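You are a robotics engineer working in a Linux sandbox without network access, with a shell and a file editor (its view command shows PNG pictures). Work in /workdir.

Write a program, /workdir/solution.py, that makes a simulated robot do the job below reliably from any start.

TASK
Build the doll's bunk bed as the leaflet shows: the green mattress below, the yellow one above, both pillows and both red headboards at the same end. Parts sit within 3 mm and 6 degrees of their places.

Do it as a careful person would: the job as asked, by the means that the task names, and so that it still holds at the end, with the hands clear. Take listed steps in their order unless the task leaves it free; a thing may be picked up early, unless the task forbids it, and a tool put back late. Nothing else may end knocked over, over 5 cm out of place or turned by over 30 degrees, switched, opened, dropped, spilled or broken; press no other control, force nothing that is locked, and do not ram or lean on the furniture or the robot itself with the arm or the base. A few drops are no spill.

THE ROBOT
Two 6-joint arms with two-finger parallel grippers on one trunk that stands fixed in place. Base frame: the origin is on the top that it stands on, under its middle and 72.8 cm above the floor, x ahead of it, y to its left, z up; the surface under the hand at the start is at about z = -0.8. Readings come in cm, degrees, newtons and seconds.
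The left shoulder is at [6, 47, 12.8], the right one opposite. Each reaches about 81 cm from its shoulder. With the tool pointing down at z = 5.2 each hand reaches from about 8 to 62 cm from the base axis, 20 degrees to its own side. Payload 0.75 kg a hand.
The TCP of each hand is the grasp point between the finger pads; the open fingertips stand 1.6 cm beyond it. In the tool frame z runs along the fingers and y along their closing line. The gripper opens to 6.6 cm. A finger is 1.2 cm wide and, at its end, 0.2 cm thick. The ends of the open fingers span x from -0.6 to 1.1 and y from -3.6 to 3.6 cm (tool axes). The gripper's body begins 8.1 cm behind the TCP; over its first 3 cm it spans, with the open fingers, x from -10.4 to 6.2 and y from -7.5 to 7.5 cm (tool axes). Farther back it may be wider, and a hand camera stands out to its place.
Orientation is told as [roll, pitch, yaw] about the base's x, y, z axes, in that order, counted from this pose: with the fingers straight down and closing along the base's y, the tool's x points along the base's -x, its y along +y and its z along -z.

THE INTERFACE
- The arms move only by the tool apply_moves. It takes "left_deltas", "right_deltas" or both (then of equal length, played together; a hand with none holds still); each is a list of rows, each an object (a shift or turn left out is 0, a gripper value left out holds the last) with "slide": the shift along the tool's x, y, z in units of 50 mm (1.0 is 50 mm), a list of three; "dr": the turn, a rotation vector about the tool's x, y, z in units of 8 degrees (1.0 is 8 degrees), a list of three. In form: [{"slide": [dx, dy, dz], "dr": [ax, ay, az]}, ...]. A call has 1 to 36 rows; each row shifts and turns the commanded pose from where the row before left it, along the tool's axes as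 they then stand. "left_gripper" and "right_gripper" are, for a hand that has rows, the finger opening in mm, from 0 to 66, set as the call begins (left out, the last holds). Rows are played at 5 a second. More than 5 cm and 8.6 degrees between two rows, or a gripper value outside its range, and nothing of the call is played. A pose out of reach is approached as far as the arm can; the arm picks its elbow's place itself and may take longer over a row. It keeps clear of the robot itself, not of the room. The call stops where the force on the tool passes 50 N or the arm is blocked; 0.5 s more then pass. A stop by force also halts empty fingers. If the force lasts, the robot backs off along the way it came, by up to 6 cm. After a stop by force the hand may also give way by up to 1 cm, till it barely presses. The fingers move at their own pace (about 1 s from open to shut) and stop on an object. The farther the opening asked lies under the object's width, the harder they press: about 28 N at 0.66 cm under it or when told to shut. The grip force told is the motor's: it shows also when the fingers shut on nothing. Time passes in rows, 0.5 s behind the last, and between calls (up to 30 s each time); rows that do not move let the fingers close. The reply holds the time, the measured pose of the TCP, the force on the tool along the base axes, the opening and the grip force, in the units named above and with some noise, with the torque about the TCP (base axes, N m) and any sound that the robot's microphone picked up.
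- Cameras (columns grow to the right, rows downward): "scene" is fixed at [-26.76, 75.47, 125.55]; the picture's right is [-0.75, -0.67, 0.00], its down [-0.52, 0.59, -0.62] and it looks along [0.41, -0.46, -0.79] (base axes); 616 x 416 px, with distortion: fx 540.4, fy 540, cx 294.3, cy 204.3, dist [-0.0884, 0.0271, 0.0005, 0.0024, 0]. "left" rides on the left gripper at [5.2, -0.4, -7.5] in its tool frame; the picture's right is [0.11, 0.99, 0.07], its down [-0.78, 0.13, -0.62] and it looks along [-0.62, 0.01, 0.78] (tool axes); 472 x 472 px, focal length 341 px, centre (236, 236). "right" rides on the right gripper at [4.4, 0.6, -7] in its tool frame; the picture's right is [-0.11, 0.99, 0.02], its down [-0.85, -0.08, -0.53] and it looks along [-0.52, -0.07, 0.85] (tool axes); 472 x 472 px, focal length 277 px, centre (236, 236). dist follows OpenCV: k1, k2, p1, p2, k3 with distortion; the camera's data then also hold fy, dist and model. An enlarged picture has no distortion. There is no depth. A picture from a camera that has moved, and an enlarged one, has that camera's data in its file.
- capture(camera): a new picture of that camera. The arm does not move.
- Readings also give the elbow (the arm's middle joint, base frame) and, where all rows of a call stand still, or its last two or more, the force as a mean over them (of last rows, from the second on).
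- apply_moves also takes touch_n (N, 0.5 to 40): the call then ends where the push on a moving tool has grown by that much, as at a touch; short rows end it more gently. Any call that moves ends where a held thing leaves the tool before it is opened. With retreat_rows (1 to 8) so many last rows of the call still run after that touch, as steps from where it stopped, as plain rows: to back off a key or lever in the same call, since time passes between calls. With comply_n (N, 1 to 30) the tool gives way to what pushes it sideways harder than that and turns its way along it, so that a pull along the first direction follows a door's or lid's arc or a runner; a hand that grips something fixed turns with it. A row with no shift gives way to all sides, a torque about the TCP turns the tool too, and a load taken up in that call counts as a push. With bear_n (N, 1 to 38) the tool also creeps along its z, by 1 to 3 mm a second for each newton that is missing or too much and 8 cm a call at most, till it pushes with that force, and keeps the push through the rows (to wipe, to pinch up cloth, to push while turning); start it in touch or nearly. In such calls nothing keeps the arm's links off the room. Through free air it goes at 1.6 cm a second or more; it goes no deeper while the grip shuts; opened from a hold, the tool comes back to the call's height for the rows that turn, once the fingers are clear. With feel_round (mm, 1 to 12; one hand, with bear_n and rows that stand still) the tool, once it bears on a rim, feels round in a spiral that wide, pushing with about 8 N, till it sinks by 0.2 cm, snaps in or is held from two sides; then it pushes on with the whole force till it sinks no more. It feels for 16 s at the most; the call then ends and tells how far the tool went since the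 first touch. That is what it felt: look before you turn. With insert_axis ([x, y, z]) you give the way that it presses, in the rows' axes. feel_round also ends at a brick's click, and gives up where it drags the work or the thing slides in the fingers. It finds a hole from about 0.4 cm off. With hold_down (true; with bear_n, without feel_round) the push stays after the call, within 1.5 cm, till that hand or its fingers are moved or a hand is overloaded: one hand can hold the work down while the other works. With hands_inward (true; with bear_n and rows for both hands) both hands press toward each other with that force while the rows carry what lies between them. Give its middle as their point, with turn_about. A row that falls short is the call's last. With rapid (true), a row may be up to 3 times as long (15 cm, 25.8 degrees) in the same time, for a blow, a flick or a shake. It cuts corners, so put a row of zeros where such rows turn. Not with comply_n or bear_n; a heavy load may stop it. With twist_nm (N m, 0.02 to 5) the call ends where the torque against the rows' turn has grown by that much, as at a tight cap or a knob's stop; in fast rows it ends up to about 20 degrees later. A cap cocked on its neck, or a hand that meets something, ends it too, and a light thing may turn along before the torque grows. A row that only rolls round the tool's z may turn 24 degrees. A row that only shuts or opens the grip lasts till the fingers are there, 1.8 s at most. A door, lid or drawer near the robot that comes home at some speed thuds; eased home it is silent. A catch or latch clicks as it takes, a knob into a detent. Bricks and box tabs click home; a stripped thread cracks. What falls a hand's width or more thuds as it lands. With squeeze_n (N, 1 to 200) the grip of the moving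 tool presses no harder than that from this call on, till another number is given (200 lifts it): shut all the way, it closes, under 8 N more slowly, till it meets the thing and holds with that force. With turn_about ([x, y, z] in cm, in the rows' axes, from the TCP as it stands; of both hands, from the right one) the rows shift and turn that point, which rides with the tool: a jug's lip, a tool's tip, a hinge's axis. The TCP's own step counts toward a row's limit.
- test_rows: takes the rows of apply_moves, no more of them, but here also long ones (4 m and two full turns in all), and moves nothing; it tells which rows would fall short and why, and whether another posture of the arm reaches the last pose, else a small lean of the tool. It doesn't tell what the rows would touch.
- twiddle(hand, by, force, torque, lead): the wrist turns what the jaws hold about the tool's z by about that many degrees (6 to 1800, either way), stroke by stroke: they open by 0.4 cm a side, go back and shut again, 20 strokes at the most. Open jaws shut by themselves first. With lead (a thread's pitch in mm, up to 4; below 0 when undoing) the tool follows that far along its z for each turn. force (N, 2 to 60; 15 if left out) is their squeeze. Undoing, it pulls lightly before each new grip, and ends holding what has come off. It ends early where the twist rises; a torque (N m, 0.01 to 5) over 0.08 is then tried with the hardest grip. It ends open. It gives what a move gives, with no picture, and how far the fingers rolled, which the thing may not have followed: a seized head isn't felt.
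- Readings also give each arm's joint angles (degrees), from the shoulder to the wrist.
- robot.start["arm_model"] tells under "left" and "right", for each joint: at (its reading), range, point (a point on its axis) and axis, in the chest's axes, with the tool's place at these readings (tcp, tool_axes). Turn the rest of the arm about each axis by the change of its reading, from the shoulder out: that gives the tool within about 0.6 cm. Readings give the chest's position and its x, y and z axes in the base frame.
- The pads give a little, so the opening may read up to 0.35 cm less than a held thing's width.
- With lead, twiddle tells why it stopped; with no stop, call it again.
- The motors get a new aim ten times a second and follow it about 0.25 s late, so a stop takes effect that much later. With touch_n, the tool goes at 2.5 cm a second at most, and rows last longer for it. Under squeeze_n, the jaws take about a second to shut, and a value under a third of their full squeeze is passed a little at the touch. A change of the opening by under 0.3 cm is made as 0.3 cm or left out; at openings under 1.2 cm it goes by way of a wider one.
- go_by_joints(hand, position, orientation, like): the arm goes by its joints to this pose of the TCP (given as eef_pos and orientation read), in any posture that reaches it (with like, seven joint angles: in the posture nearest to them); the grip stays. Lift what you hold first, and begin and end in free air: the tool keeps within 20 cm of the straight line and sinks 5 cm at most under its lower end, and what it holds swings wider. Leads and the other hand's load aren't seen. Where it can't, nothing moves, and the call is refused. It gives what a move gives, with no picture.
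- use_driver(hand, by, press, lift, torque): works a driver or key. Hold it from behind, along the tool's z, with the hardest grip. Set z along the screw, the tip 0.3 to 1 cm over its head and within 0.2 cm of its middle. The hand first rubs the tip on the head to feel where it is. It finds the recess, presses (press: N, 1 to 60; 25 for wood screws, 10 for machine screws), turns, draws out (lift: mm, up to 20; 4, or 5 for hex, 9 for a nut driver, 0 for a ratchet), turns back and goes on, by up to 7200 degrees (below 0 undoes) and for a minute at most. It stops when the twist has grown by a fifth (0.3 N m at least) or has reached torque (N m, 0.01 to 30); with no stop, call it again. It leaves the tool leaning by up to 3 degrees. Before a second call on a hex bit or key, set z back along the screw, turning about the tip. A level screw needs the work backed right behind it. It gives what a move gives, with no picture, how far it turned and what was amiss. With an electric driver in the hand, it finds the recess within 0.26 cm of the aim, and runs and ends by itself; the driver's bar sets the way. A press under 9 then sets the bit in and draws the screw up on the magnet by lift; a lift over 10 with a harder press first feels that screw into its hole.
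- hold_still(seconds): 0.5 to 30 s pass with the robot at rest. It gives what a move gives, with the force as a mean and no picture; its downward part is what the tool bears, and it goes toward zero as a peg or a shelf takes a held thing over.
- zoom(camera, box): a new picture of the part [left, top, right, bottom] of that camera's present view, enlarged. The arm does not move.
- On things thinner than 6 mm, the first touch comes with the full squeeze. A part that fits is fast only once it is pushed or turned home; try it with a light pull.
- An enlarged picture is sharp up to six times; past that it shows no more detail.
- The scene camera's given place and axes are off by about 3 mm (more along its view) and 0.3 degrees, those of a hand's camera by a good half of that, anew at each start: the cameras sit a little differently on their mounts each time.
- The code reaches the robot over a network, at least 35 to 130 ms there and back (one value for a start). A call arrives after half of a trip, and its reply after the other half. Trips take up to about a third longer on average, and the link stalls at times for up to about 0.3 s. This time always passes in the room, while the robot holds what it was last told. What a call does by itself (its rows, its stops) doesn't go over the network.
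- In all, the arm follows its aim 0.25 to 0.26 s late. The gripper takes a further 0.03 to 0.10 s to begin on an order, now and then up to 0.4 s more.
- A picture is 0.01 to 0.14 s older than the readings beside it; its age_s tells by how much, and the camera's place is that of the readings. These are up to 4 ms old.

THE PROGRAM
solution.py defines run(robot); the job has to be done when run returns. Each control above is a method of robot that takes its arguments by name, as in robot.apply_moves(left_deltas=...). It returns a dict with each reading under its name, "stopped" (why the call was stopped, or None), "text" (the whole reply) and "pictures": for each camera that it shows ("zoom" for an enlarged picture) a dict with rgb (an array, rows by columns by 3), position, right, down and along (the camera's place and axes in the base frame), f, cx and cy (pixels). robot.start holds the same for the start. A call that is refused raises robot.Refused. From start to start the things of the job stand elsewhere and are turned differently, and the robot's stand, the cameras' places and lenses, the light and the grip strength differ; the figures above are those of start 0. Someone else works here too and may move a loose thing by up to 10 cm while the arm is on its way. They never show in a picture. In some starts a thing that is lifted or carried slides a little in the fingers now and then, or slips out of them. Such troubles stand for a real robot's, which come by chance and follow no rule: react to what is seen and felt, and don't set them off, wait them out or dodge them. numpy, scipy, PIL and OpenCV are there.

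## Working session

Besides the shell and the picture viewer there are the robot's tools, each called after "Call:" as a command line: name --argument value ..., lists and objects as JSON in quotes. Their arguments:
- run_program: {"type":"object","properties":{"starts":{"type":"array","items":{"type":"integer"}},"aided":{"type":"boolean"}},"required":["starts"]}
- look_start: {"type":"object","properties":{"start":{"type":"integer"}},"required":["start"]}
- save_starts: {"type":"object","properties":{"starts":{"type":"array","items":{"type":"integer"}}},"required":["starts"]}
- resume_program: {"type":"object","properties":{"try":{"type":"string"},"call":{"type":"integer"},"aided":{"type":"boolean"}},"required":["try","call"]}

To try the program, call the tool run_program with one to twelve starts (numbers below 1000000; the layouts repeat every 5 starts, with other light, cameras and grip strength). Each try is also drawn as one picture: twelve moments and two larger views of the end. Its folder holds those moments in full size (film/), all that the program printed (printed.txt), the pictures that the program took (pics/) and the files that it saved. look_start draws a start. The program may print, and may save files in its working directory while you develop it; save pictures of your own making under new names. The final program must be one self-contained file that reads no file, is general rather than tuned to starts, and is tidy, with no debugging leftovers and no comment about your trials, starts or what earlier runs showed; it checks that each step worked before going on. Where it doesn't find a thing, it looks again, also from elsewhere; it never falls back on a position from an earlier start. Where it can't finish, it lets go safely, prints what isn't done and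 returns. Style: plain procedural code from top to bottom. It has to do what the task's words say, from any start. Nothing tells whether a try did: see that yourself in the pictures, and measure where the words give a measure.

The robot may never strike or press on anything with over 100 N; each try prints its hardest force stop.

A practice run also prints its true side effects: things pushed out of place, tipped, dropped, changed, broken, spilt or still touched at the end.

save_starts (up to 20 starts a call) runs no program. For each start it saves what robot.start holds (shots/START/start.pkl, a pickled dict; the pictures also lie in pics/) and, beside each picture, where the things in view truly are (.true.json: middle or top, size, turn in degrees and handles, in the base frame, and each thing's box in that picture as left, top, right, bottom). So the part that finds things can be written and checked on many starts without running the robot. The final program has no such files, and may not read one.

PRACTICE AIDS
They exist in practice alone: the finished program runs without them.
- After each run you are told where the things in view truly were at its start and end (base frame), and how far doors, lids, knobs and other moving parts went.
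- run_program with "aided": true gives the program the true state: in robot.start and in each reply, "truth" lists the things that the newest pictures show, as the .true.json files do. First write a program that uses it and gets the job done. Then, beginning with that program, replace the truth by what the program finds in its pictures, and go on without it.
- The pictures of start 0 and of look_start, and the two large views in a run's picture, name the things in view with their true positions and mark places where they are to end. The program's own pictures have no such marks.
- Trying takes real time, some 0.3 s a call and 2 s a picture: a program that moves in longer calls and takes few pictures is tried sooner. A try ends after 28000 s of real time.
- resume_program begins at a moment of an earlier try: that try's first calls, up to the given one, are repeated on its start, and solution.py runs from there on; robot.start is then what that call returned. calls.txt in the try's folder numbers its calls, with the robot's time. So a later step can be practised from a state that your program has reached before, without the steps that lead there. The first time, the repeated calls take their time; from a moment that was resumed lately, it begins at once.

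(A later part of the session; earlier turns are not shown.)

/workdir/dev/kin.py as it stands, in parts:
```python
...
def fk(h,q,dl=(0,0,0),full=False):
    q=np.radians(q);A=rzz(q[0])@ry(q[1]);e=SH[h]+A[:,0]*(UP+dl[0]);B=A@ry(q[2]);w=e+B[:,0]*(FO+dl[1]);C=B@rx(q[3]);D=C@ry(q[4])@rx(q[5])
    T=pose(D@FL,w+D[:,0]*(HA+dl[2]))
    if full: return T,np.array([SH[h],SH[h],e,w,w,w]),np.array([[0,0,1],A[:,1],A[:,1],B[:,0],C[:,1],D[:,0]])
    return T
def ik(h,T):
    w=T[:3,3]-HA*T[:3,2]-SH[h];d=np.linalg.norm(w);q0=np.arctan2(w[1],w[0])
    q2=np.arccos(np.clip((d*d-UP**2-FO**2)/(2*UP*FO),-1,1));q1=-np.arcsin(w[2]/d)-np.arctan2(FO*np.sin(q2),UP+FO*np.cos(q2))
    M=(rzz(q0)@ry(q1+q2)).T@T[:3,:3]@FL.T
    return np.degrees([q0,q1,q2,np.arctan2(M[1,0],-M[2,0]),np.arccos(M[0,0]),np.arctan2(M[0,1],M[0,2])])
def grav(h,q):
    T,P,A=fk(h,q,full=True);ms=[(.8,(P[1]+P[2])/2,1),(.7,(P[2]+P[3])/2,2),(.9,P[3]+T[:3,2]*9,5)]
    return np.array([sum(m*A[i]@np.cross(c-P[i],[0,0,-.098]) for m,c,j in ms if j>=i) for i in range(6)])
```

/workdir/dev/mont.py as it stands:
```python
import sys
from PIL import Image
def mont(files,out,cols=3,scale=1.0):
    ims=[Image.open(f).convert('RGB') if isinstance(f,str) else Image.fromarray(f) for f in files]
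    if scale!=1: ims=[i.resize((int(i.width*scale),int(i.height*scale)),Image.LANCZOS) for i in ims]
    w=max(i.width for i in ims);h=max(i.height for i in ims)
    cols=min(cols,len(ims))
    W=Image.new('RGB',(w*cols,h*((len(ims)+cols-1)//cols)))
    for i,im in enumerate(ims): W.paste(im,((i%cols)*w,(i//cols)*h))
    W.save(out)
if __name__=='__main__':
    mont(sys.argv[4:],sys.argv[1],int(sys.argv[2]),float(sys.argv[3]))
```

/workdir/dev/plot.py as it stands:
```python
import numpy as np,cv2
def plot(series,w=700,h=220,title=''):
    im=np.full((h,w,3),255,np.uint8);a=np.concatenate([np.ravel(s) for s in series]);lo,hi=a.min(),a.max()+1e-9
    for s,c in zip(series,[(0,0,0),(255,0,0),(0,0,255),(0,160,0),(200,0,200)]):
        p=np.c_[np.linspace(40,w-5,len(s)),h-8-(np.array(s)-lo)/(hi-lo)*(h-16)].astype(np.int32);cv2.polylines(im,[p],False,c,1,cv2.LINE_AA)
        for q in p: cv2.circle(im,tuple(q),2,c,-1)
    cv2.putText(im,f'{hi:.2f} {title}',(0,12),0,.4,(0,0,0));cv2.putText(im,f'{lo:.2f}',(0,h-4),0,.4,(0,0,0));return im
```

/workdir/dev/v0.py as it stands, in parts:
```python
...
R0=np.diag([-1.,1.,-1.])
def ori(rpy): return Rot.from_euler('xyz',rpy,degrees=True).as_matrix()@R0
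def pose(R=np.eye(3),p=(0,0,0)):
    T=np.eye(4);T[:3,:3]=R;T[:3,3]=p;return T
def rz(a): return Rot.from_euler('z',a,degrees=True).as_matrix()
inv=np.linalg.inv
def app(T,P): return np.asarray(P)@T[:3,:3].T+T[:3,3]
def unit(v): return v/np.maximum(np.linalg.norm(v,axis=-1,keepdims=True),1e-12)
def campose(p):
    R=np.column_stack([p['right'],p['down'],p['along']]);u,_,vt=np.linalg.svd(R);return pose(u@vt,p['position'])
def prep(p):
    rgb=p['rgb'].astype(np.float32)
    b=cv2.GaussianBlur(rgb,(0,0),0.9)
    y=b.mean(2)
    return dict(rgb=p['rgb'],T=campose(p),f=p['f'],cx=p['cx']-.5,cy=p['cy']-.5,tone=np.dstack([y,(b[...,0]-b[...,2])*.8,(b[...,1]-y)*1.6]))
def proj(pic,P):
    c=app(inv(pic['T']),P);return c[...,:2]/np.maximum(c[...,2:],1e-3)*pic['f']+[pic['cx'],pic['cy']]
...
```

View /workdir/pics/m.png

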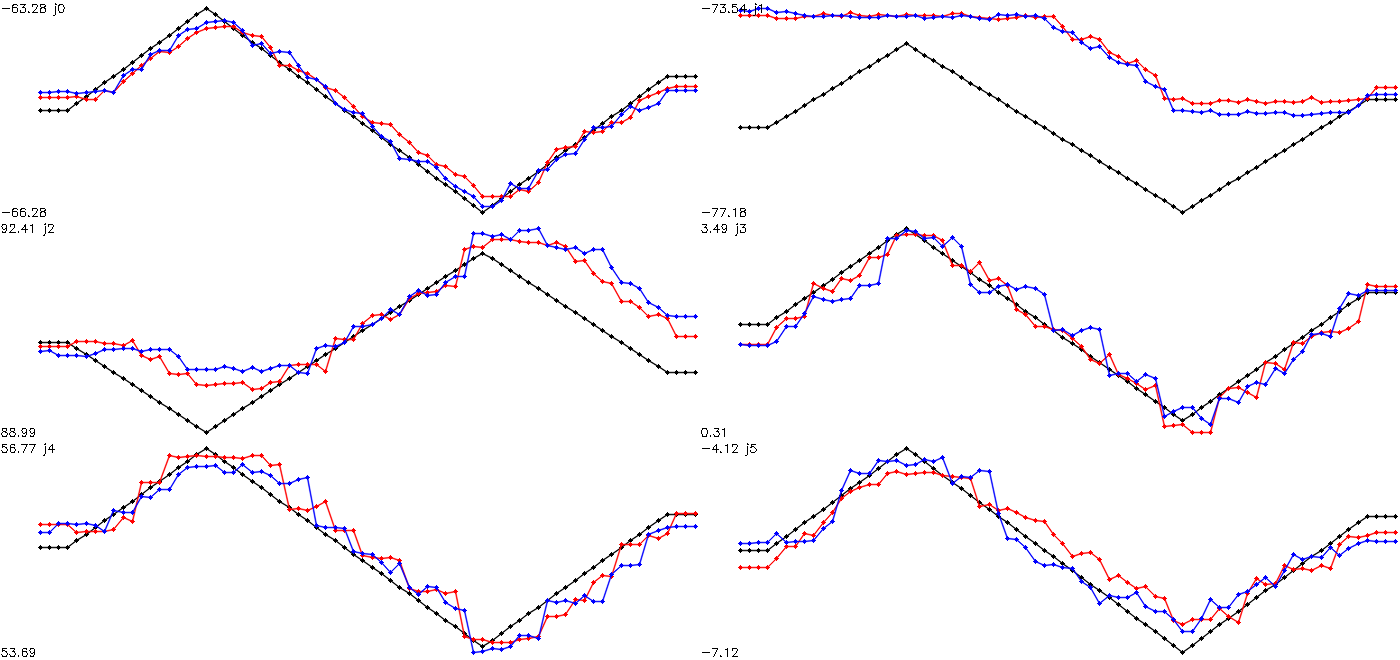

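View /workdir/pics/m2.png

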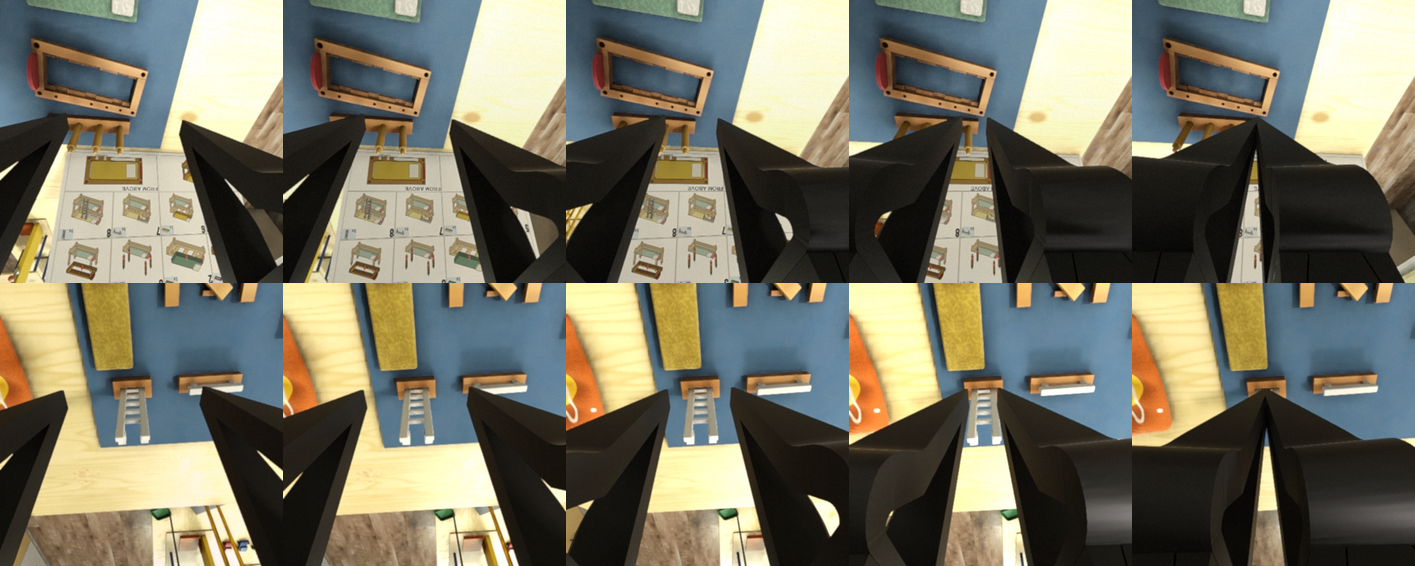

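```bash
cd /workdir && (cat dev/v0.py; grep -v "^from v0" dev/kin.py) > solution.py; cat >> solution.py <<'EOF'
import time
def run(robot):
    st=robot.start;log=[]
    for h,sg in(('left',1),):
        def rec(tag,r): log.append(dict(tag=tag,h=h,cmd=cmd.copy(),r={k:v for k,v in r.items() if k not in('pictures','truth')}))
        cmd=pose(ori([0,-20,-60*sg]),[25,sg*4,18])
        r=robot.go_by_joints(hand=h,position=list(cmd[:3,3]),orientation=[0,-20,-60*sg]);rec('gbj',r)
        def path(qs,tag,still=0,**kw):
            nonlocal cmd
            rows=[]
            for q in qs:
                T=fk(h,q);d=inv(cmd)@T;cmd=T
                rows.append({'slide':list(d[:3,3]/5),'dr':list(Rot.from_matrix(d[:3,:3]).as_rotvec(degrees=True)/8)})
            rec(tag,robot.apply_moves(**{h+'_deltas':rows+[{'slide':[0,0,0]}]*still},**kw))
        def to(q,tag,still=0,n=1,**kw):
            q0=ik(h,cmd);path([q0+(q-q0)*(i+1)/n for i in range(n)],tag,still,**kw)
        other=lambda tag:rec(tag,robot.apply_moves(right_deltas=[{'slide':[0,0,0]}]))
        q0=ik(h,cmd)
        for i in range(4): other('other')
        for i in range(10): path([],'zero',1)
        for i in range(4): other('other')
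        for i in range(4): rec('hold',robot.hold_still(seconds=.5))
        for i in range(10): to(q0+.002*(i%2),'tiny')
        off=np.array([1,-1.5,-1,1,1,1])
        for n in(1,4,12):
            for i in range(10):
                to(q0+off*2,'away');to(q0,f'back{n}',n=n);other(f'back{n}a');other(f'back{n}b')
        for i in range(10):
            to(q0+off*2,'away');to(q0,f'backs',n=4,still=6);other(f'backsa')
        for i in range(10):
            to(q0+off*2,'away');path([q0+off*2*.6**k for k in range(1,9)]+[q0],f'backe');other(f'backea')
        for i in range(10):
            to(q0+off*2*(-1)**i,'away');path([q0+np.array([.4,1.2,.7,.5,.5,.5])*(1-k/12)*(-1)**k for k in range(13)],f'dith');other(f'ditha')
    pickle.dump(log,open('log.pkl','wb'))
EOF
cat > dev/fr3.py <<'EOF'
from kin import *
import sys
np.set_printoptions(suppress=True,linewidth=170)
def rq(h,r): return ik(h,pose(ori(r[h+'_orientation']),r[h+'_eef_pos']))
L=pickle.load(open(sys.argv[1],'rb'));h='left'
for e in L[:33]: print(e['tag'],e['r']['t'],(rq(h,e['r'])-ik(h,e['cmd'])).round(2),e['r']['left_eef_pos'],e['r']['left_wrist_force'])
for tag in dict.fromkeys(e['tag'] for e in L[33:]):
    Q=np.array([rq(h,e['r'])-ik(h,e['cmd']) for e in L if e['tag']==tag]);P=np.array([e['r']['left_eef_pos'] for e in L if e['tag']==tag])
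    print(tag,Q.mean(0).round(2),Q.std(0).round(2),P.std(0).round(3))
EOF
```

```text
(no output)
```

Call:
run_program --starts '[2]'

```text
start 2: the program crashed; ended at 228 s after 215 calls; force stops 0; side effects: none; picture: runs/006_start2/film.png
truly, at the start (base frame, cm): bed post middle [41.7, 30.2, 5.5], turned -162.0 degrees; bed post middle [41.7, 26.3, 5.5], turned 8.0 degrees; bed post middle [41.7, 22.4, 5.5], turned 38.0 degrees; bed post middle [41.7, 18.5, 5.5], turned -100.0 degrees; upper bunk frame middle [33.2, 25.0, 2.8], turned 82.0 degrees; bed slat middle [21.5, -14.9, 1.5], turned 90.0 degrees; bed slat middle [21.5, -19.8, 1.5], turned 139.0 degrees; bed slat middle [21.5, -24.7, 1.5], turned -90.0 degrees; green mattress middle [21.1, 24.4, 1.7], turned -90.0 degrees; yellow mattress middle [24.9, -33.0, 1.7], turned 0.0 degrees; guard rail middle [35.3, -18.3, 2.8], turned 91.0 degrees; bunk ladder middle [36.1, -30.6, 7.7], turned -90.0 degrees; lower bunk frame middle [25.0, 1.3, 3.4], turned -90.0 degrees; blue work board middle [32.3, 1.3, 1.0], turned -90.0 degrees; leaflet middle [59.1, 39.8, 12.8], turned -90.0 degrees
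truly, at the end (base frame, cm): bed post middle [41.7, 30.2, 5.5], turned -162.0 degrees; bed post middle [41.7, 26.3, 5.5], turned 8.0 degrees; bed post middle [41.7, 22.4, 5.5], turned 38.0 degrees; bed post middle [41.7, 18.5, 5.5], turned -100.0 degrees; upper bunk frame middle [33.2, 25.0, 2.8], turned 82.0 degrees; bed slat middle [21.5, -14.9, 1.5], turned 90.0 degrees; bed slat middle [21.5, -19.8, 1.5], turned 139.0 degrees; bed slat middle [21.5, -24.7, 1.5], turned -90.0 degrees; green mattress middle [21.1, 24.4, 1.7], turned -90.0 degrees; yellow mattress middle [24.9, -33.0, 1.7], turned 0.0 degrees; guard rail middle [35.3, -18.3, 2.8], turned 91.0 degrees; bunk ladder middle [36.1, -30.6, 7.7], turned -90.0 degrees; lower bunk frame middle [25.0, 1.3, 3.4], turned -90.0 degrees; blue work board middle [32.3, 1.3, 1.0], turned -90.0 degrees; grey work board middle [9.8, 1.3, -18.4], turned -90.0 degrees
Traceback (most recent call last):
  File "solution.py", line 182, in run
    to(q0+off*2*(-1)**i,'away');path([q0+np.array([.4,1.2,.7,.5,.5,.5])*(1-k/12)*(-1)**k for k in range(13)],f'dith');other(f'ditha')
                                ~~~~^^^^^^^^^^^^^^^^^^^^^^^^^^^^^^^^^^^^^^^^^^^^^^^^^^^^^^^^^^^^^^^^^^^^^^^^^^^^^^^^^
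  File "solution.py", line 163, in path
    rec(tag,robot.apply_moves(**{h+'_deltas':rows+[{'slide':[0,0,0]}]*still},**kw))
            ~~~~~~~~~~~~~~~~~^^^^^^^^^^^^^^^^^^^^^^^^^^^^^^^^^^^^^^^^^^^^^^^^^^^^^
Refused: row 1 steps farther than a row can; nothing moved
```

```bash
cd /workdir/dev && python3 fr3.py ../runs/006_start2/log.pkl
```

```text
Traceback (most recent call last):
  File "/workdir/dev/fr3.py", line 5, in <module>
    L=pickle.load(open(sys.argv[1],'rb'));h='left'
                  ~~~~^^^^^^^^^^^^^^^^^^
FileNotFoundError: [Errno 2] No such file or directory: '../runs/006_start2/log.pkl'
```

```bash
cd /workdir && sed -i "s/to(q0+off\*2\*(-1)\*\*i,'away')/to(q0+off*1.0*(-1)**i,'away')/" solution.py
```

```text
(no output)
```

Call:
run_program --starts '[2]'

```text
start 2: the program ran to its end; ended at 274 s after 243 calls; force stops 0; side effects: none; picture: runs/007_start2/film.png
truly, at the start (base frame, cm): bed post middle [41.7, 30.2, 5.5], turned -162.0 degrees; bed post middle [41.7, 26.3, 5.5], turned 8.0 degrees; bed post middle [41.7, 22.4, 5.5], turned 38.0 degrees; bed post middle [41.7, 18.5, 5.5], turned -100.0 degrees; upper bunk frame middle [33.2, 25.0, 2.8], turned 82.0 degrees; bed slat middle [21.5, -14.9, 1.5], turned 90.0 degrees; bed slat middle [21.5, -19.8, 1.5], turned 139.0 degrees; bed slat middle [21.5, -24.7, 1.5], turned -90.0 degrees; green mattress middle [21.1, 24.4, 1.7], turned -90.0 degrees; yellow mattress middle [24.9, -33.0, 1.7], turned 0.0 degrees; guard rail middle [35.3, -18.3, 2.8], turned 91.0 degrees; bunk ladder middle [36.1, -30.6, 7.7], turned -90.0 degrees; lower bunk frame middle [25.0, 1.3, 3.4], turned -90.0 degrees; blue work board middle [32.3, 1.3, 1.0], turned -90.0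 degrees; leaflet middle [59.1, 39.8, 12.8], turned -90.0 degrees
truly, at the end (base frame, cm): bed post middle [41.7, 30.2, 5.5], turned -162.0 degrees; bed post middle [41.7, 26.3, 5.5], turned 8.0 degrees; bed post middle [41.7, 22.4, 5.5], turned 38.0 degrees; bed post middle [41.7, 18.5, 5.5], turned -100.0 degrees; upper bunk frame middle [33.2, 25.0, 2.8], turned 82.0 degrees; bed slat middle [21.5, -14.9, 1.5], turned 90.0 degrees; bed slat middle [21.5, -19.8, 1.5], turned 139.0 degrees; bed slat middle [21.5, -24.7, 1.5], turned -90.0 degrees; green mattress middle [21.1, 24.4, 1.7], turned -90.0 degrees; yellow mattress middle [24.9, -33.0, 1.7], turned 0.0 degrees; guard rail middle [35.3, -18.3, 2.8], turned 91.0 degrees; bunk ladder middle [36.1, -30.6, 7.7], turned -90.0 degrees; lower bunk frame middle [25.0, 1.3, 3.4], turned -90.0 degrees; blue work board middle [32.3, 1.3, 1.0], turned -90.0 degrees; grey work board middle [9.8, 1.3, -18.4], turned -90.0 degrees
```

```bash
cd /workdir/dev && python3 fr3.py ../runs/007_start2/log.pkl
```

```text
gbj 1.4 [ 0.07  2.13 -0.06  0.07  0.36 -0.63] [25.1, 3.97, 16.25] [3.8, -9.0, 2.1]
other 2.2 [ 0.06  2.11 -0.04  0.17  0.27 -0.58] [25.13, 3.96, 16.26] [3.3, -7.5, 1.8]
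other 3.0 [ 0.06  2.11 -0.04  0.17  0.27 -0.58] [25.13, 3.96, 16.26] [3.5, -6.9, 1.0]
other 3.7 [ 0.06  2.11 -0.04  0.17  0.27 -0.58] [25.13, 3.96, 16.26] [4.7, -7.3, 2.9]
other 4.5 [ 0.06  2.11 -0.04  0.17  0.27 -0.58] [25.13, 3.96, 16.26] [3.4, -8.0, 2.1]
zero 5.2 [ 0.06  2.11 -0.04  0.17  0.27 -0.58] [25.13, 3.96, 16.26] [3.5, -6.9, 1.6]
zero 6.0 [ 0.06  2.11 -0.04  0.17  0.27 -0.58] [25.13, 3.96, 16.26] [3.8, -7.0, 1.8]
zero 6.8 [ 0.05  2.11 -0.03  0.18  0.26 -0.6 ] [25.12, 3.96, 16.26] [3.8, -7.4, 1.3]
zero 7.5 [ 0.05  2.11 -0.03  0.18  0.26 -0.6 ] [25.12, 3.96, 16.26] [3.3, -7.7, 2.0]
zero 8.3 [ 0.05  2.11 -0.03  0.18  0.26 -0.6 ] [25.12, 3.96, 16.26] [2.0, -6.9, 0.9]
zero 9.1 [ 0.05  2.11 -0.03  0.18  0.26 -0.6 ] [25.12, 3.96, 16.26] [2.6, -7.1, 1.7]
zero 9.8 [ 0.05  2.11 -0.03  0.18  0.26 -0.6 ] [25.12, 3.96, 16.26] [3.3, -7.6, 1.9]
zero 10.6 [ 0.05  2.11 -0.03  0.18  0.26 -0.6 ] [25.12, 3.96, 16.26] [3.5, -7.9, 1.1]
zero 11.3 [ 0.05  2.11 -0.03  0.18  0.26 -0.6 ] [25.12, 3.96, 16.26] [3.1, -8.0, 0.8]
zero 12.1 [ 0.05  2.11 -0.03  0.18  0.26 -0.6 ] [25.12, 3.96, 16.26] [3.6, -7.6, 0.8]
other 12.9 [ 0.05  2.11 -0.03  0.18  0.26 -0.6 ] [25.12, 3.96, 16.26] [4.1, -7.7, 0.7]
other 13.6 [ 0.05  2.11 -0.03  0.18  0.26 -0.6 ] [25.12, 3.96, 16.26] [4.6, -7.3, 0.8]
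other 14.4 [ 0.05  2.11 -0.03  0.18  0.26 -0.6 ] [25.12, 3.96, 16.26] [3.8, -7.1, 0.5]
other 15.2 [ 0.05  2.11 -0.03  0.18  0.26 -0.6 ] [25.12, 3.96, 16.26] [3.8, -7.0, 2.0]
hold 16.3 [ 0.05  2.11 -0.03  0.18  0.26 -0.6 ] [25.12, 3.96, 16.26] [2.9, -7.3, 1.5]
hold 17.3 [ 0.05  2.11 -0.03  0.18  0.26 -0.6 ] [25.12, 3.96, 16.26] [3.7, -7.6, 1.2]
hold 18.4 [ 0.05  2.11 -0.03  0.18  0.26 -0.6 ] [25.12, 3.96, 16.26] [3.3, -6.6, 1.3]
hold 19.4 [ 0.05  2.11 -0.03  0.18  0.26 -0.6 ] [25.12, 3.96, 16.26] [3.4, -7.5, 1.7]
tiny 20.2 [ 0.05  2.11 -0.03  0.18  0.26 -0.6 ] [25.12, 3.96, 16.26] [4.3, -6.4, 1.1]
tiny 20.9 [ 0.05  2.11 -0.03  0.17  0.26 -0.6 ] [25.12, 3.96, 16.26] [3.5, -7.8, 1.7]
tiny 21.7 [ 0.05  2.11 -0.03  0.18  0.26 -0.6 ] [25.12, 3.96, 16.26] [4.6, -6.2, 1.5]
tiny 22.5 [ 0.05  2.11 -0.03  0.17  0.26 -0.6 ] [25.12, 3.96, 16.26] [3.1, -7.4, 1.9]
tiny 23.2 [ 0.05  2.11 -0.03  0.18  0.26 -0.6 ] [25.12, 3.96, 16.26] [3.8, -7.0, 0.7]
tiny 24.0 [ 0.05  2.11 -0.03  0.17  0.26 -0.6 ] [25.12, 3.96, 16.26] [3.8, -7.6, 1.6]
tiny 24.8 [ 0.05  2.11 -0.03  0.18  0.26 -0.6 ] [25.12, 3.96, 16.26] [2.8, -8.1, 1.9]
tiny 25.5 [ 0.05  2.11 -0.03  0.17  0.26 -0.6 ] [25.12, 3.96, 16.26] [3.5, -7.2, 1.3]
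tiny 26.3 [ 0.05  2.11 -0.03  0.18  0.26 -0.6 ] [25.12, 3.96, 16.26] [3.3, -7.3, 1.2]
tiny 27.2 [ 0.05  2.11 -0.03  0.17  0.26 -0.6 ] [25.12, 3.96, 16.26] [3.9, -7.9, 1.5]
away [-0.11  2.19  0.22 -0.43  0.47 -0.04] [0.15 0.62 0.48 0.22 0.5  0.22] [0.804 0.388 0.898]
back1 [ 0.16  0.14 -0.19  0.21  0.36  0.16] [0.11 0.13 0.26 0.14 0.28 0.15] [0.071 0.078 0.093]
back1a [ 0.14  0.23 -0.13  0.09  0.29  0.11] [0.11 0.12 0.24 0.17 0.24 0.14] [0.078 0.081 0.093]
back1b [ 0.14  0.23 -0.13  0.09  0.29  0.11] [0.11 0.12 0.24 0.17 0.24 0.14] [0.078 0.081 0.093]
back4 [ 0.15  0.24 -0.44  0.14  0.62  0.09] [0.08 0.13 0.17 0.18 0.18 0.14] [0.04  0.041 0.052]
back4a [ 0.13  0.31 -0.42  0.1   0.58  0.07] [0.08 0.14 0.16 0.19 0.16 0.14] [0.042 0.048 0.059]
back4b [ 0.13  0.31 -0.42  0.1   0.58  0.07] [0.08 0.14 0.16 0.19 0.16 0.14] [0.042 0.048 0.06 ]
back12 [ 0.18  0.34 -0.59  0.16  0.88  0.07] [0.08 0.11 0.1  0.15 0.14 0.13] [0.029 0.04  0.082]
back12a [ 0.17  0.37 -0.58  0.1   0.87  0.08] [0.06 0.1  0.14 0.14 0.18 0.12] [0.026 0.037 0.072]
back12b [ 0.17  0.37 -0.58  0.1   0.87  0.08] [0.06 0.1  0.14 0.14 0.18 0.12] [0.026 0.037 0.072]
backs [ 0.28  0.37 -0.87 -0.07  1.29  0.3 ] [0.11 0.1  0.15 0.23 0.12 0.2 ] [0.042 0.043 0.046]
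backsa [ 0.28  0.37 -0.87 -0.07  1.29  0.3 ] [0.11 0.1  0.15 0.23 0.12 0.2 ] [0.042 0.043 0.046]
backe [ 0.25  0.32 -0.82 -0.18  1.23  0.32] [0.09 0.11 0.1  0.11 0.09 0.13] [0.061 0.033 0.054]
backea [ 0.25  0.32 -0.82 -0.19  1.22  0.33] [0.09 0.11 0.1  0.11 0.08 0.11] [0.062 0.034 0.055]
dith [ 0.04  1.31 -0.43 -0.43  1.23  0.24] [0.07 0.5  0.13 0.1  0.13 0.09] [0.05  0.044 0.477]
ditha [ 0.03  1.31 -0.43 -0.42  1.23  0.22] [0.07 0.51 0.11 0.1  0.13 0.09] [0.052 0.042 0.477]
```

```bash
cd /workdir && for d in runs/004* runs/005* runs/007*; do echo $d $(stat -c %y $d/pics/000_left.png | cut -c12-19) $(stat -c %y $d/log.pkl | cut -c12-19) $(stat -c %y $d/film.png | cut -c12-19); done; df -h /workdir | tail -1; cd dev; python3 - <<'EOF'
from kin import *
np.set_printoptions(suppress=True,linewidth=170)
def rq(h,r): return ik(h,pose(ori(r[h+'_orientation']),r[h+'_eef_pos']))
L=pickle.load(open('../runs/005_start2/log.pkl','rb'))
for h in('left','right'):
    E=[e for e in L if e['h']==h]
    Q=np.array([rq(h,e['r']) for e in E]);J=np.array([e['r'][h+'_joint angles'] for e in E])[:,[0,1,3,4,5,6]]
    for j in range(6):
        p=np.polyfit(J[:,j],Q[:,j],1);s=np.sign(p[0]);print(h,j,s,(Q[:,j]-s*J[:,j]).mean().round(2),(Q[:,j]-s*J[:,j]).std().round(3),end=' | ')
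    print()
    tau=[];lead=[]
    for e,q in zip(E,Q):
        T,P,A=fk(h,q,full=True);F=np.array(e['r'][h+'_wrist_force']);M=np.array(e['r'][h+'_ft_torque'])
        tau.append([A[i]@(np.cross(T[:3,3]-P[i],F)/100+M) for i in range(6)]);lead.append(ik(h,e['cmd'])-q)
    tau=np.array(tau)[:-6];lead=np.array(lead)[:-6]
    for j in range(6): print(j,np.polyfit(lead[:,j],tau[:,j],1).round(2),np.corrcoef(lead[:,j],tau[:,j])[0,1].round(2),tau[:,j].min().round(2),tau[:,j].max().round(2))
EOF
```

```text
runs/004_start2 00:00:00 22:23:24 00:00:00
runs/004_start3 00:00:00 22:23:21 00:00:00
runs/004_start5 00:00:00 22:23:22 00:00:00
runs/005_start2 00:00:00 22:31:05 00:00:00
runs/005_start8 00:00:00 22:31:10 00:00:00
runs/007_start2 00:00:00 22:39:15 00:00:00
/dev/vda        252G  2.0G   80G   3% /
left 0 -1.0 -0.0 0.037 | left 1 1.0 -78.79 0.036 | left 2 1.0 -11.21 0.045 | left 3 -1.0 0.01 0.054 | left 4 1.0 -0.06 0.051 | left 5 -1.0 -0.04 0.066 | 
0 [-0.62  0.02] -0.43 -0.69 0.8
1 [-0.1   0.28] -0.09 -1.34 2.14
2 [-4.24 -1.68] -0.89 -2.96 2.97
3 [-0.13 -0.  ] -0.23 -0.27 0.41
4 [ 0.94 -0.07] 0.25 -1.79 1.42
5 [-0.04  0.  ] -0.38 -0.07 0.09
right 0 1.0 0.0 0.039 | right 1 1.0 -78.79 0.033 | right 2 1.0 -11.19 0.048 | right 3 1.0 -0.0 0.054 | right 4 1.0 -0.07 0.051 | right 5 1.0 0.04 0.063 | 
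0 [-0.89 -0.04] -0.58 -0.57 0.63
1 [-0.17  0.18] -0.16 -1.05 2.19
2 [-4.11 -1.51] -0.91 -2.49 2.69
3 [-0.14  0.  ] -0.22 -0.28 0.31
4 [ 1.11 -0.07] 0.35 -1.6 1.36
5 [-0.05 -0.  ] -0.34 -0.07 0.08
```

```bash
cd /workdir
(cat dev/v0.py; grep -v "^from v0" dev/kin.py) > solution.py; cat >> solution.py <<'EOF'
def run(robot):
    st=robot.start;log=[];rng=np.random.default_rng(int(st['left_eef_pos'][0]*100))
    T={}
    for t in st['truth']: T.setdefault(t['name'],[]).append(t)
    try:
      for h,sg,names in(('left',1,['lower bunk frame']*6+['upper bunk frame']*12+['bed post']*6+['green mattress']*5),('right',-1,['lower bunk frame']*6+['guard rail']*8+['bunk ladder']*10+['bed slat']*5+['yellow mattress']*4)):
        o='right' if sg>0 else 'left'
        robot.go_by_joints(hand=o,position=[28,-sg*32,28],orientation=[0,0,0])
        mount=inv(pose(ori(st[h+'_orientation']),st[h+'_eef_pos']))@campose(st['pictures'][h])
        def go(P):
            r=robot.go_by_joints(hand=h,position=list(P[:3,3]),orientation=list(Rot.from_matrix(P[:3,:3]@R0).as_euler('xyz',degrees=True)))
            r=robot.hold_still(seconds=.5)
            log.append(dict(h=h,cmd=P,r={k:v for k,v in r.items() if k not in('pictures','truth')}));return r
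        for n in names:
            t=T[n][rng.integers(len(T[n]))];c=np.array(t['centre']);rad=max(t['size'])/2+2
            for k in range(5000):
                R=rz(rng.uniform(-130,130))@ori([rng.uniform(-20,20),rng.uniform(-30,30),0])
                cam=c-R@mount[:3,:3]@unit(np.array([0,-.36,1]))*rng.uniform(17,30)
                P=pose(R,cam-R@mount[:3,3]);q=ik(h,P)
                if 15<q[2]<130 and 25<q[4]<115 and abs(q[3])<60 and abs(q[5])<160 and P[2,3]>(16 if sg>0 else 19.5) and 14<P[0,3]<42 and cam[0]<44: break
            else: continue
            try: r=go(P)
            except robot.Refused as e: print(e);continue
            pic=prep(st['pictures'][h]);pic['T']=pose(ori(r[h+'_orientation']),r[h+'_eef_pos'])@mount
            u,v=proj(pic,c);w=np.clip(pic['f']*rad/app(inv(pic['T']),c)[2],40,236);u,v=np.clip([u,v],w,472-w)
            log[-1].update(pic=robot.zoom(camera=h,box=[int(u-w),int(v-w),int(u+w),int(v+w)])['pictures']['zoom'],thing=t)
    finally: pickle.dump(dict(log=log,start=st),open('log.pkl','wb'))
EOF
```

```text
(no output)
```

Call:
run_program --starts '[9,10,12]' --aided true

```text
start 9: the program ran to its end; ended at 208 s after 188 calls; force stops 0; side effects: none; picture: runs/008_start9/film.png
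truly, at the start (base frame, cm): bed post middle [41.8, 31.2, 5.1], turned -72.0 degrees; bed post middle [41.8, 27.3, 5.1], turned 115.0 degrees; bed post middle [41.7, 23.5, 5.1], turned 89.0 degrees; bed post middle [41.7, 19.6, 5.1], turned 108.0 degrees; upper bunk frame middle [32.5, 27.3, 2.4], turned 86.0 degrees; bed slat middle [21.6, -12.8, 1.2], turned 89.0 degrees; bed slat middle [21.1, -16.9, 1.2], turned -87.0 degrees; bed slat middle [21.4, -22.4, 1.2], turned -91.0 degrees; green mattress middle [21.6, 25.7, 1.4], turned -91.0 degrees; yellow mattress middle [24.7, -30.6, 1.4], turned -1.0 degrees; guard rail middle [35.0, -16.4, 2.4], turned 89.0 degrees; bunk ladder middle [35.7, -28.4, 7.3], turned -91.0 degrees; lower bunk frame middle [25.1, 3.0, 3.0], turned -91.0 degrees; blue work board middle [32.3, 2.9, 0.7], turned -91.0 degrees
truly, at the end (base frame, cm): bed post middle [41.8, 31.2, 5.1], turned -72.0 degrees; bed post middle [41.8, 27.3, 5.1], turned 115.0 degrees; bed post middle [41.7, 23.5, 5.1], turned 89.0 degrees; bed post middle [41.7, 19.6, 5.1], turned 108.0 degrees; upper bunk frame middle [32.5, 27.3, 2.4], turned 86.0 degrees; bed slat middle [21.6, -12.8, 1.2], turned 89.0 degrees; bed slat middle [21.1, -16.9, 1.2], turned -87.0 degrees; bed slat middle [21.4, -22.4, 1.2], turned -91.0 degrees; green mattress middle [21.6, 25.7, 1.4], turned -91.0 degrees; yellow mattress middle [24.7, -30.6, 1.4], turned -1.0 degrees; guard rail middle [35.0, -16.4, 2.4], turned 89.0 degrees; bunk ladder middle [35.7, -28.4, 7.3], turned -91.0 degrees; orange t-shirt middle [32.3, -56.2, 0.3], its own corners (two of the hem, then the upper outer ends) [[35.0, -67.2, 0.6], [27.4, -67.0, 0.0], [25.7, -59.1, 0.2], [38.6, -59.2, 0.3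]], the middle of its top edge [32.7, -67.4, 0.2], 28% lying open; leaflet middle [59.5, 41.1, 12.5], turned -91.0 degrees; lower bunk frame middle [25.1, 3.0, 3.0], turned -91.0 degrees; blue work board middle [32.3, 2.9, 0.7], turned -91.0 degrees
truly, parts that move: toy crane jib turns from 0 (shut) to 90 (open) degrees: 0 at the start, 0 to 0 on the way, 0 at the end

start 10: the program ran to its end; ended at 189 s after 188 calls; force stops 0; side effects: none; picture: runs/008_start10/film.png
truly, at the start (base frame, cm): bed post middle [39.1, 31.5, 4.9], turned 72.0 degrees; bed post middle [39.4, 27.8, 4.9], turned 76.0 degrees; bed post middle [39.8, 24.1, 4.9], turned 6.0 degrees; bed post middle [40.1, 20.3, 4.9], turned -174.0 degrees; upper bunk frame middle [30.9, 23.9, 2.3], turned -95.0 degrees; bed slat middle [23.9, -13.3, 1.1], turned 90.0 degrees; bed slat middle [24.3, -17.9, 1.1], turned -55.0 degrees; bed slat middle [24.8, -22.6, 1.1], turned -85.0 degrees; green mattress middle [20.0, 24.1, 1.3], turned -85.0 degrees; yellow mattress middle [28.8, -30.3, 1.3], turned 5.0 degrees; guard rail middle [37.3, -15.3, 2.3], turned 95.0 degrees; bunk ladder middle [39.3, -26.9, 7.0], turned -85.0 degrees; lower bunk frame middle [25.8, 2.5, 2.9], turned -85.0 degrees; blue work board middle [32.8, 3.1, 0.6], turned -85.0 degrees; leaflet middle [55.8, 43.9, 12.5], turned -85.0 degrees
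truly, at the end (base frame, cm): bed post middle [39.1, 31.5, 4.9], turned 72.0 degrees; bed post middle [39.4, 27.8, 4.9], turned 76.0 degrees; bed post middle [39.8, 24.1, 4.9], turned 6.0 degrees; bed post middle [40.1, 20.3, 4.9], turned -174.0 degrees; upper bunk frame middle [30.9, 23.9, 2.3], turned -95.0 degrees; bed slat middle [23.9, -13.3, 1.1], turned 90.0 degrees; bed slat middle [24.3, -17.9, 1.1], turned -55.0 degrees; bed slat middle [24.8, -22.6, 1.1], turned -85.0 degrees; green mattress middle [20.0, 24.1, 1.3], turned -85.0 degrees; yellow mattress middle [28.8, -30.3, 1.3], turned 5.0 degrees; guard rail middle [37.3, -15.3, 2.3], turned 95.0 degrees; bunk ladder middle [39.3, -26.9, 7.0], turned -85.0 degrees; orange t-shirt middle [39.0, -55.7, 0.3], its own corners (two of the hem, then the upper outer ends) [[42.8, -66.4, 0.5], [35.2, -66.9, 0.0], [32.7, -59.3, 0.1], [45.6, -58.0, 0.3]], the middle of its top edge [40.5, -66.7, 0.1], 28% lying open; leaflet middle [55.8, 43.9, 12.5], turned -85.0 degrees; lower bunk frame middle [25.8, 2.5, 2.9], turned -85.0 degrees; blue work board middle [32.8, 3.1, 0.6], turned -85.0 degrees

start 12: the program ran to its end; ended at 196 s after 188 calls; force stops 0; side effects: none; picture: runs/008_start12/film.png
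truly, at the start (base frame, cm): bed post middle [41.7, 30.2, 5.5], turned -162.0 degrees; bed post middle [41.7, 26.3, 5.5], turned 8.0 degrees; bed post middle [41.7, 22.4, 5.5], turned 38.0 degrees; bed post middle [41.7, 18.5, 5.5], turned -100.0 degrees; upper bunk frame middle [33.2, 25.0, 2.8], turned 82.0 degrees; bed slat middle [21.5, -14.9, 1.5], turned 90.0 degrees; bed slat middle [21.5, -19.8, 1.5], turned 139.0 degrees; bed slat middle [21.5, -24.7, 1.5], turned -90.0 degrees; green mattress middle [21.1, 24.4, 1.7], turned -90.0 degrees; yellow mattress middle [24.9, -33.0, 1.7], turned 0.0 degrees; guard rail middle [35.3, -18.3, 2.8], turned 91.0 degrees; bunk ladder middle [36.2, -30.6, 7.7], turned -90.0 degrees; lower bunk frame middle [25.0, 1.3, 3.4], turned -90.0 degrees; blue work board middle [32.3, 1.3, 1.0], turned -90.0 degrees; leaflet middle [59.1, 39.8, 12.8], turned -90.0 degrees
truly, at the end (base frame, cm): bed post middle [41.7, 30.2, 5.5], turned -162.0 degrees; bed post middle [41.7, 26.3, 5.5], turned 8.0 degrees; bed post middle [41.7, 22.4, 5.5], turned 38.0 degrees; bed post middle [41.7, 18.5, 5.5], turned -100.0 degrees; upper bunk frame middle [33.2, 25.0, 2.8], turned 82.0 degrees; bed slat middle [21.5, -14.9, 1.5], turned 90.0 degrees; bed slat middle [21.5, -19.8, 1.5], turned 139.0 degrees; bed slat middle [21.5, -24.7, 1.5], turned -90.0 degrees; green mattress middle [21.1, 24.4, 1.7], turned -90.0 degrees; yellow mattress middle [24.9, -33.0, 1.7], turned 0.0 degrees; guard rail middle [35.3, -18.3, 2.8], turned 91.0 degrees; bunk ladder middle [36.2, -30.6, 7.7], turned -90.0 degrees; orange t-shirt middle [33.0, -57.9, 0.6], its own corners (two of the hem, then the upper outer ends) [[35.8, -68.8, 0.9], [28.2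, -68.7, 0.3], [26.4, -60.8, 0.5], [39.3, -60.8, 0.6]], the middle of its top edge [33.5, -69.0, 0.4], 28% lying open; leaflet middle [59.1, 39.8, 12.8], turned -90.0 degrees; lower bunk frame middle [25.0, 1.3, 3.4], turned -90.0 degrees; blue work board middle [32.3, 1.3, 1.0], turned -90.0 degrees
```

```bash
cd /workdir/dev && cat >> plot.py <<'EOF'
def scatter(sets,w=460,h=300,title=''):
    im=np.full((h,w,3),255,np.uint8);a=np.vstack(sets);lo,hi=a.min(0),a.max(0)+1e-9
    for s,c in zip(sets,[(0,0,0),(255,0,0),(0,0,255),(0,160,0),(200,0,200),(0,200,200)]):
        for x,y in (np.array(s)-lo)/(hi-lo): cv2.circle(im,(int(30+x*(w-40)),int(h-15-y*(h-30))),2,c,-1)
    y0=int(h-15-(0-lo[1])/(hi[1]-lo[1])*(h-30));cv2.line(im,(30,y0),(w,y0),(180,180,180))
    cv2.putText(im,f'{hi[1]:.2f} {title}',(0,12),0,.4,(0,0,0));cv2.putText(im,f'{lo[1]:.2f}   x {lo[0]:.2f}..{hi[0]:.2f}',(0,h-4),0,.4,(0,0,0));return im
EOF
cat > fr4.py <<'EOF'
from kin import *
from plot import *
from mont import mont
S=[]
for s in(9,10,12):
    L=pickle.load(open(f'../runs/008_start{s}/log.pkl','rb'))['log']
    for h in('left','right'):
        D=[]
        for e in L:
            if e['h']!=h: continue
            q=ik(h,pose(ori(e['r'][h+'_orientation']),e['r'][h+'_eef_pos']));D.append((grav(h,q),ik(h,e['cmd'])-q))
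        S.append(np.array(D))
mont([scatter([D[:,:,j]+(np.c_[np.arange(len(D)),np.zeros(len(D))] if j in(0,5) else 0) for D in S],title=f'j{j}') for j in range(6)],'../pics/m.png',3)
EOF
python3 fr4.py
```

```text
(no output)
```

View /workdir/pics/m.png

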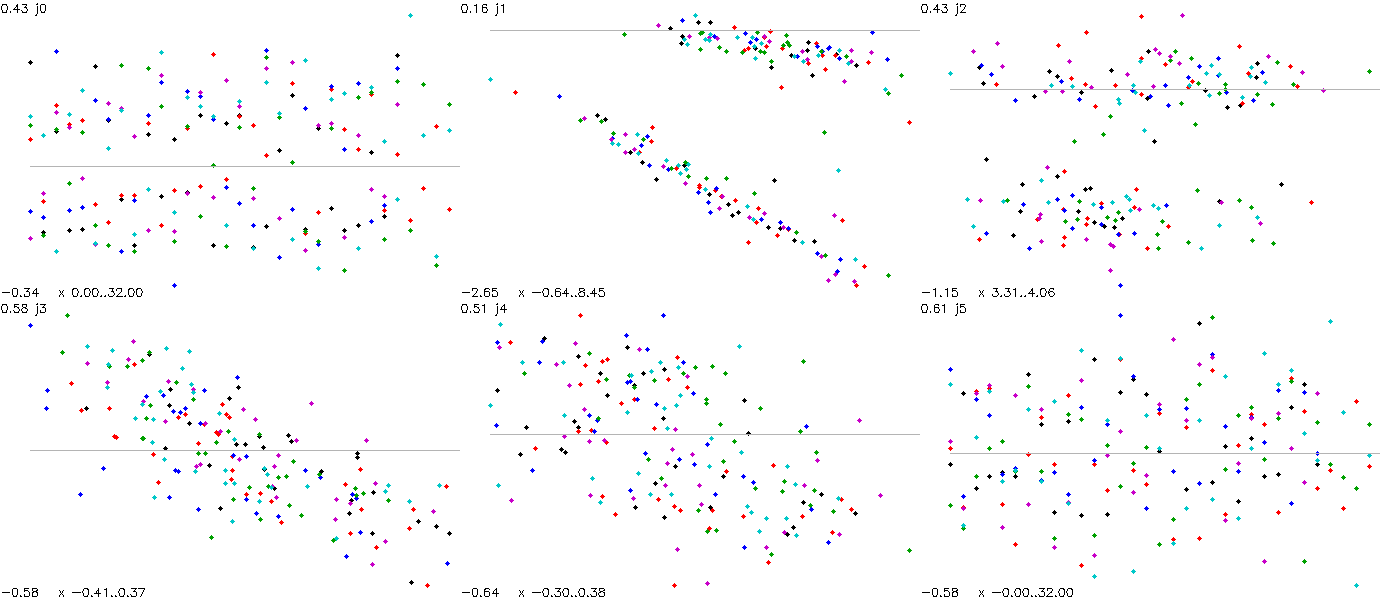

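```bash
cd /workdir/dev && cat > fr5.py <<'EOF'
from kin import *
from scipy.optimize import least_squares
np.set_printoptions(suppress=True,linewidth=170)
D=[]
for s in(9,10,12):
    L=pickle.load(open(f'../runs/008_start{s}/log.pkl','rb'))['log'];prev=None
    for e in L:
        h=e['h'];q=ik(h,pose(ori(e['r'][h+'_orientation']),e['r'][h+'_eef_pos']))
        T,P,A=fk(h,q,full=True)
        G=np.array([[A[i]@np.cross(c-P[i],[0,0,-.01])*(j>=i) for c,j in((P[2],1),(P[3],2),(T[:3,3],5))] for i in range(6)])
        if prev is not None and prev[0]==h: D.append((G,q-prev[1],ik(h,e['cmd'])-q,h,q))
        prev=(h,q)
G=np.array([d[0] for d in D]);dq=np.array([d[1] for d in D]);ld=np.array([d[2] for d in D])
def mod(x):
    g=G@np.r_[x[18:20],1];return x[:6]*g+np.sign(dq)*(x[6:12]+x[12:18]*abs(g))
ok=abs(dq)>2
s=least_squares(lambda x:np.r_[((mod(x)-ld)*ok).ravel(),x*.01],np.r_[np.zeros(18),1,1],loss='soft_l1',f_scale=.15)
print(s.x[:18].reshape(3,6).round(3),s.x[18:]);r=(mod(s.x)-ld);print([r[ok[:,j],j].std().round(3) for j in range(6)])
k=ok.all(1);E=np.array([fk(d[3],d[4]+rr)[:3,3]-fk(d[3],d[4])[:3,3] for d,rr in zip(D,r)])[k];print(E.std(0),E.mean(0))
E=np.array([Rot.from_matrix(fk(d[3],d[4]+rr)[:3,:3]@fk(d[3],d[4])[:3,:3].T).as_rotvec(degrees=True) for d,rr in zip(D,r)])[k];print(E.std(0),E.mean(0))
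EOF
python3 fr5.py; python3 - <<'EOF'
import pickle
from mont import mont
L=pickle.load(open(f'../runs/008_start9/log.pkl','rb'))['log']
L2=pickle.load(open(f'../runs/008_start10/log.pkl','rb'))['log']
f=lambda L,n,k:[e['pic']['rgb'] for e in L if e['thing']['name']==n][:k]
mont(f(L,'bunk ladder',6)+f(L,'guard rail',3)+f(L2,'guard rail',3)+f(L,'bed post',3)+f(L2,'bed post',3)+f(L,'bed slat',2)+f(L2,'yellow mattress',2)+f(L2,'green mattress',2),'../pics/m.png',6,.55)
EOF
```

```text
[[ 0.    -0.81  -0.353 -1.548 -1.627 -0.   ]
 [ 0.164  0.395  0.275  0.116  0.213  0.184]
 [-0.     0.388  0.131  0.88  -0.006 -0.   ]] [1.21403763 2.17510414]
[np.float64(0.097), np.float64(0.112), np.float64(0.157), np.float64(0.12), np.float64(0.142), np.float64(0.185)]
[0.03185861 0.03675747 0.0384322 ] [-0.00984047 -0.00242771  0.00436892]
[0.11206822 0.12430643 0.13379441] [ 0.01056395  0.03892888 -0.01498163]
```

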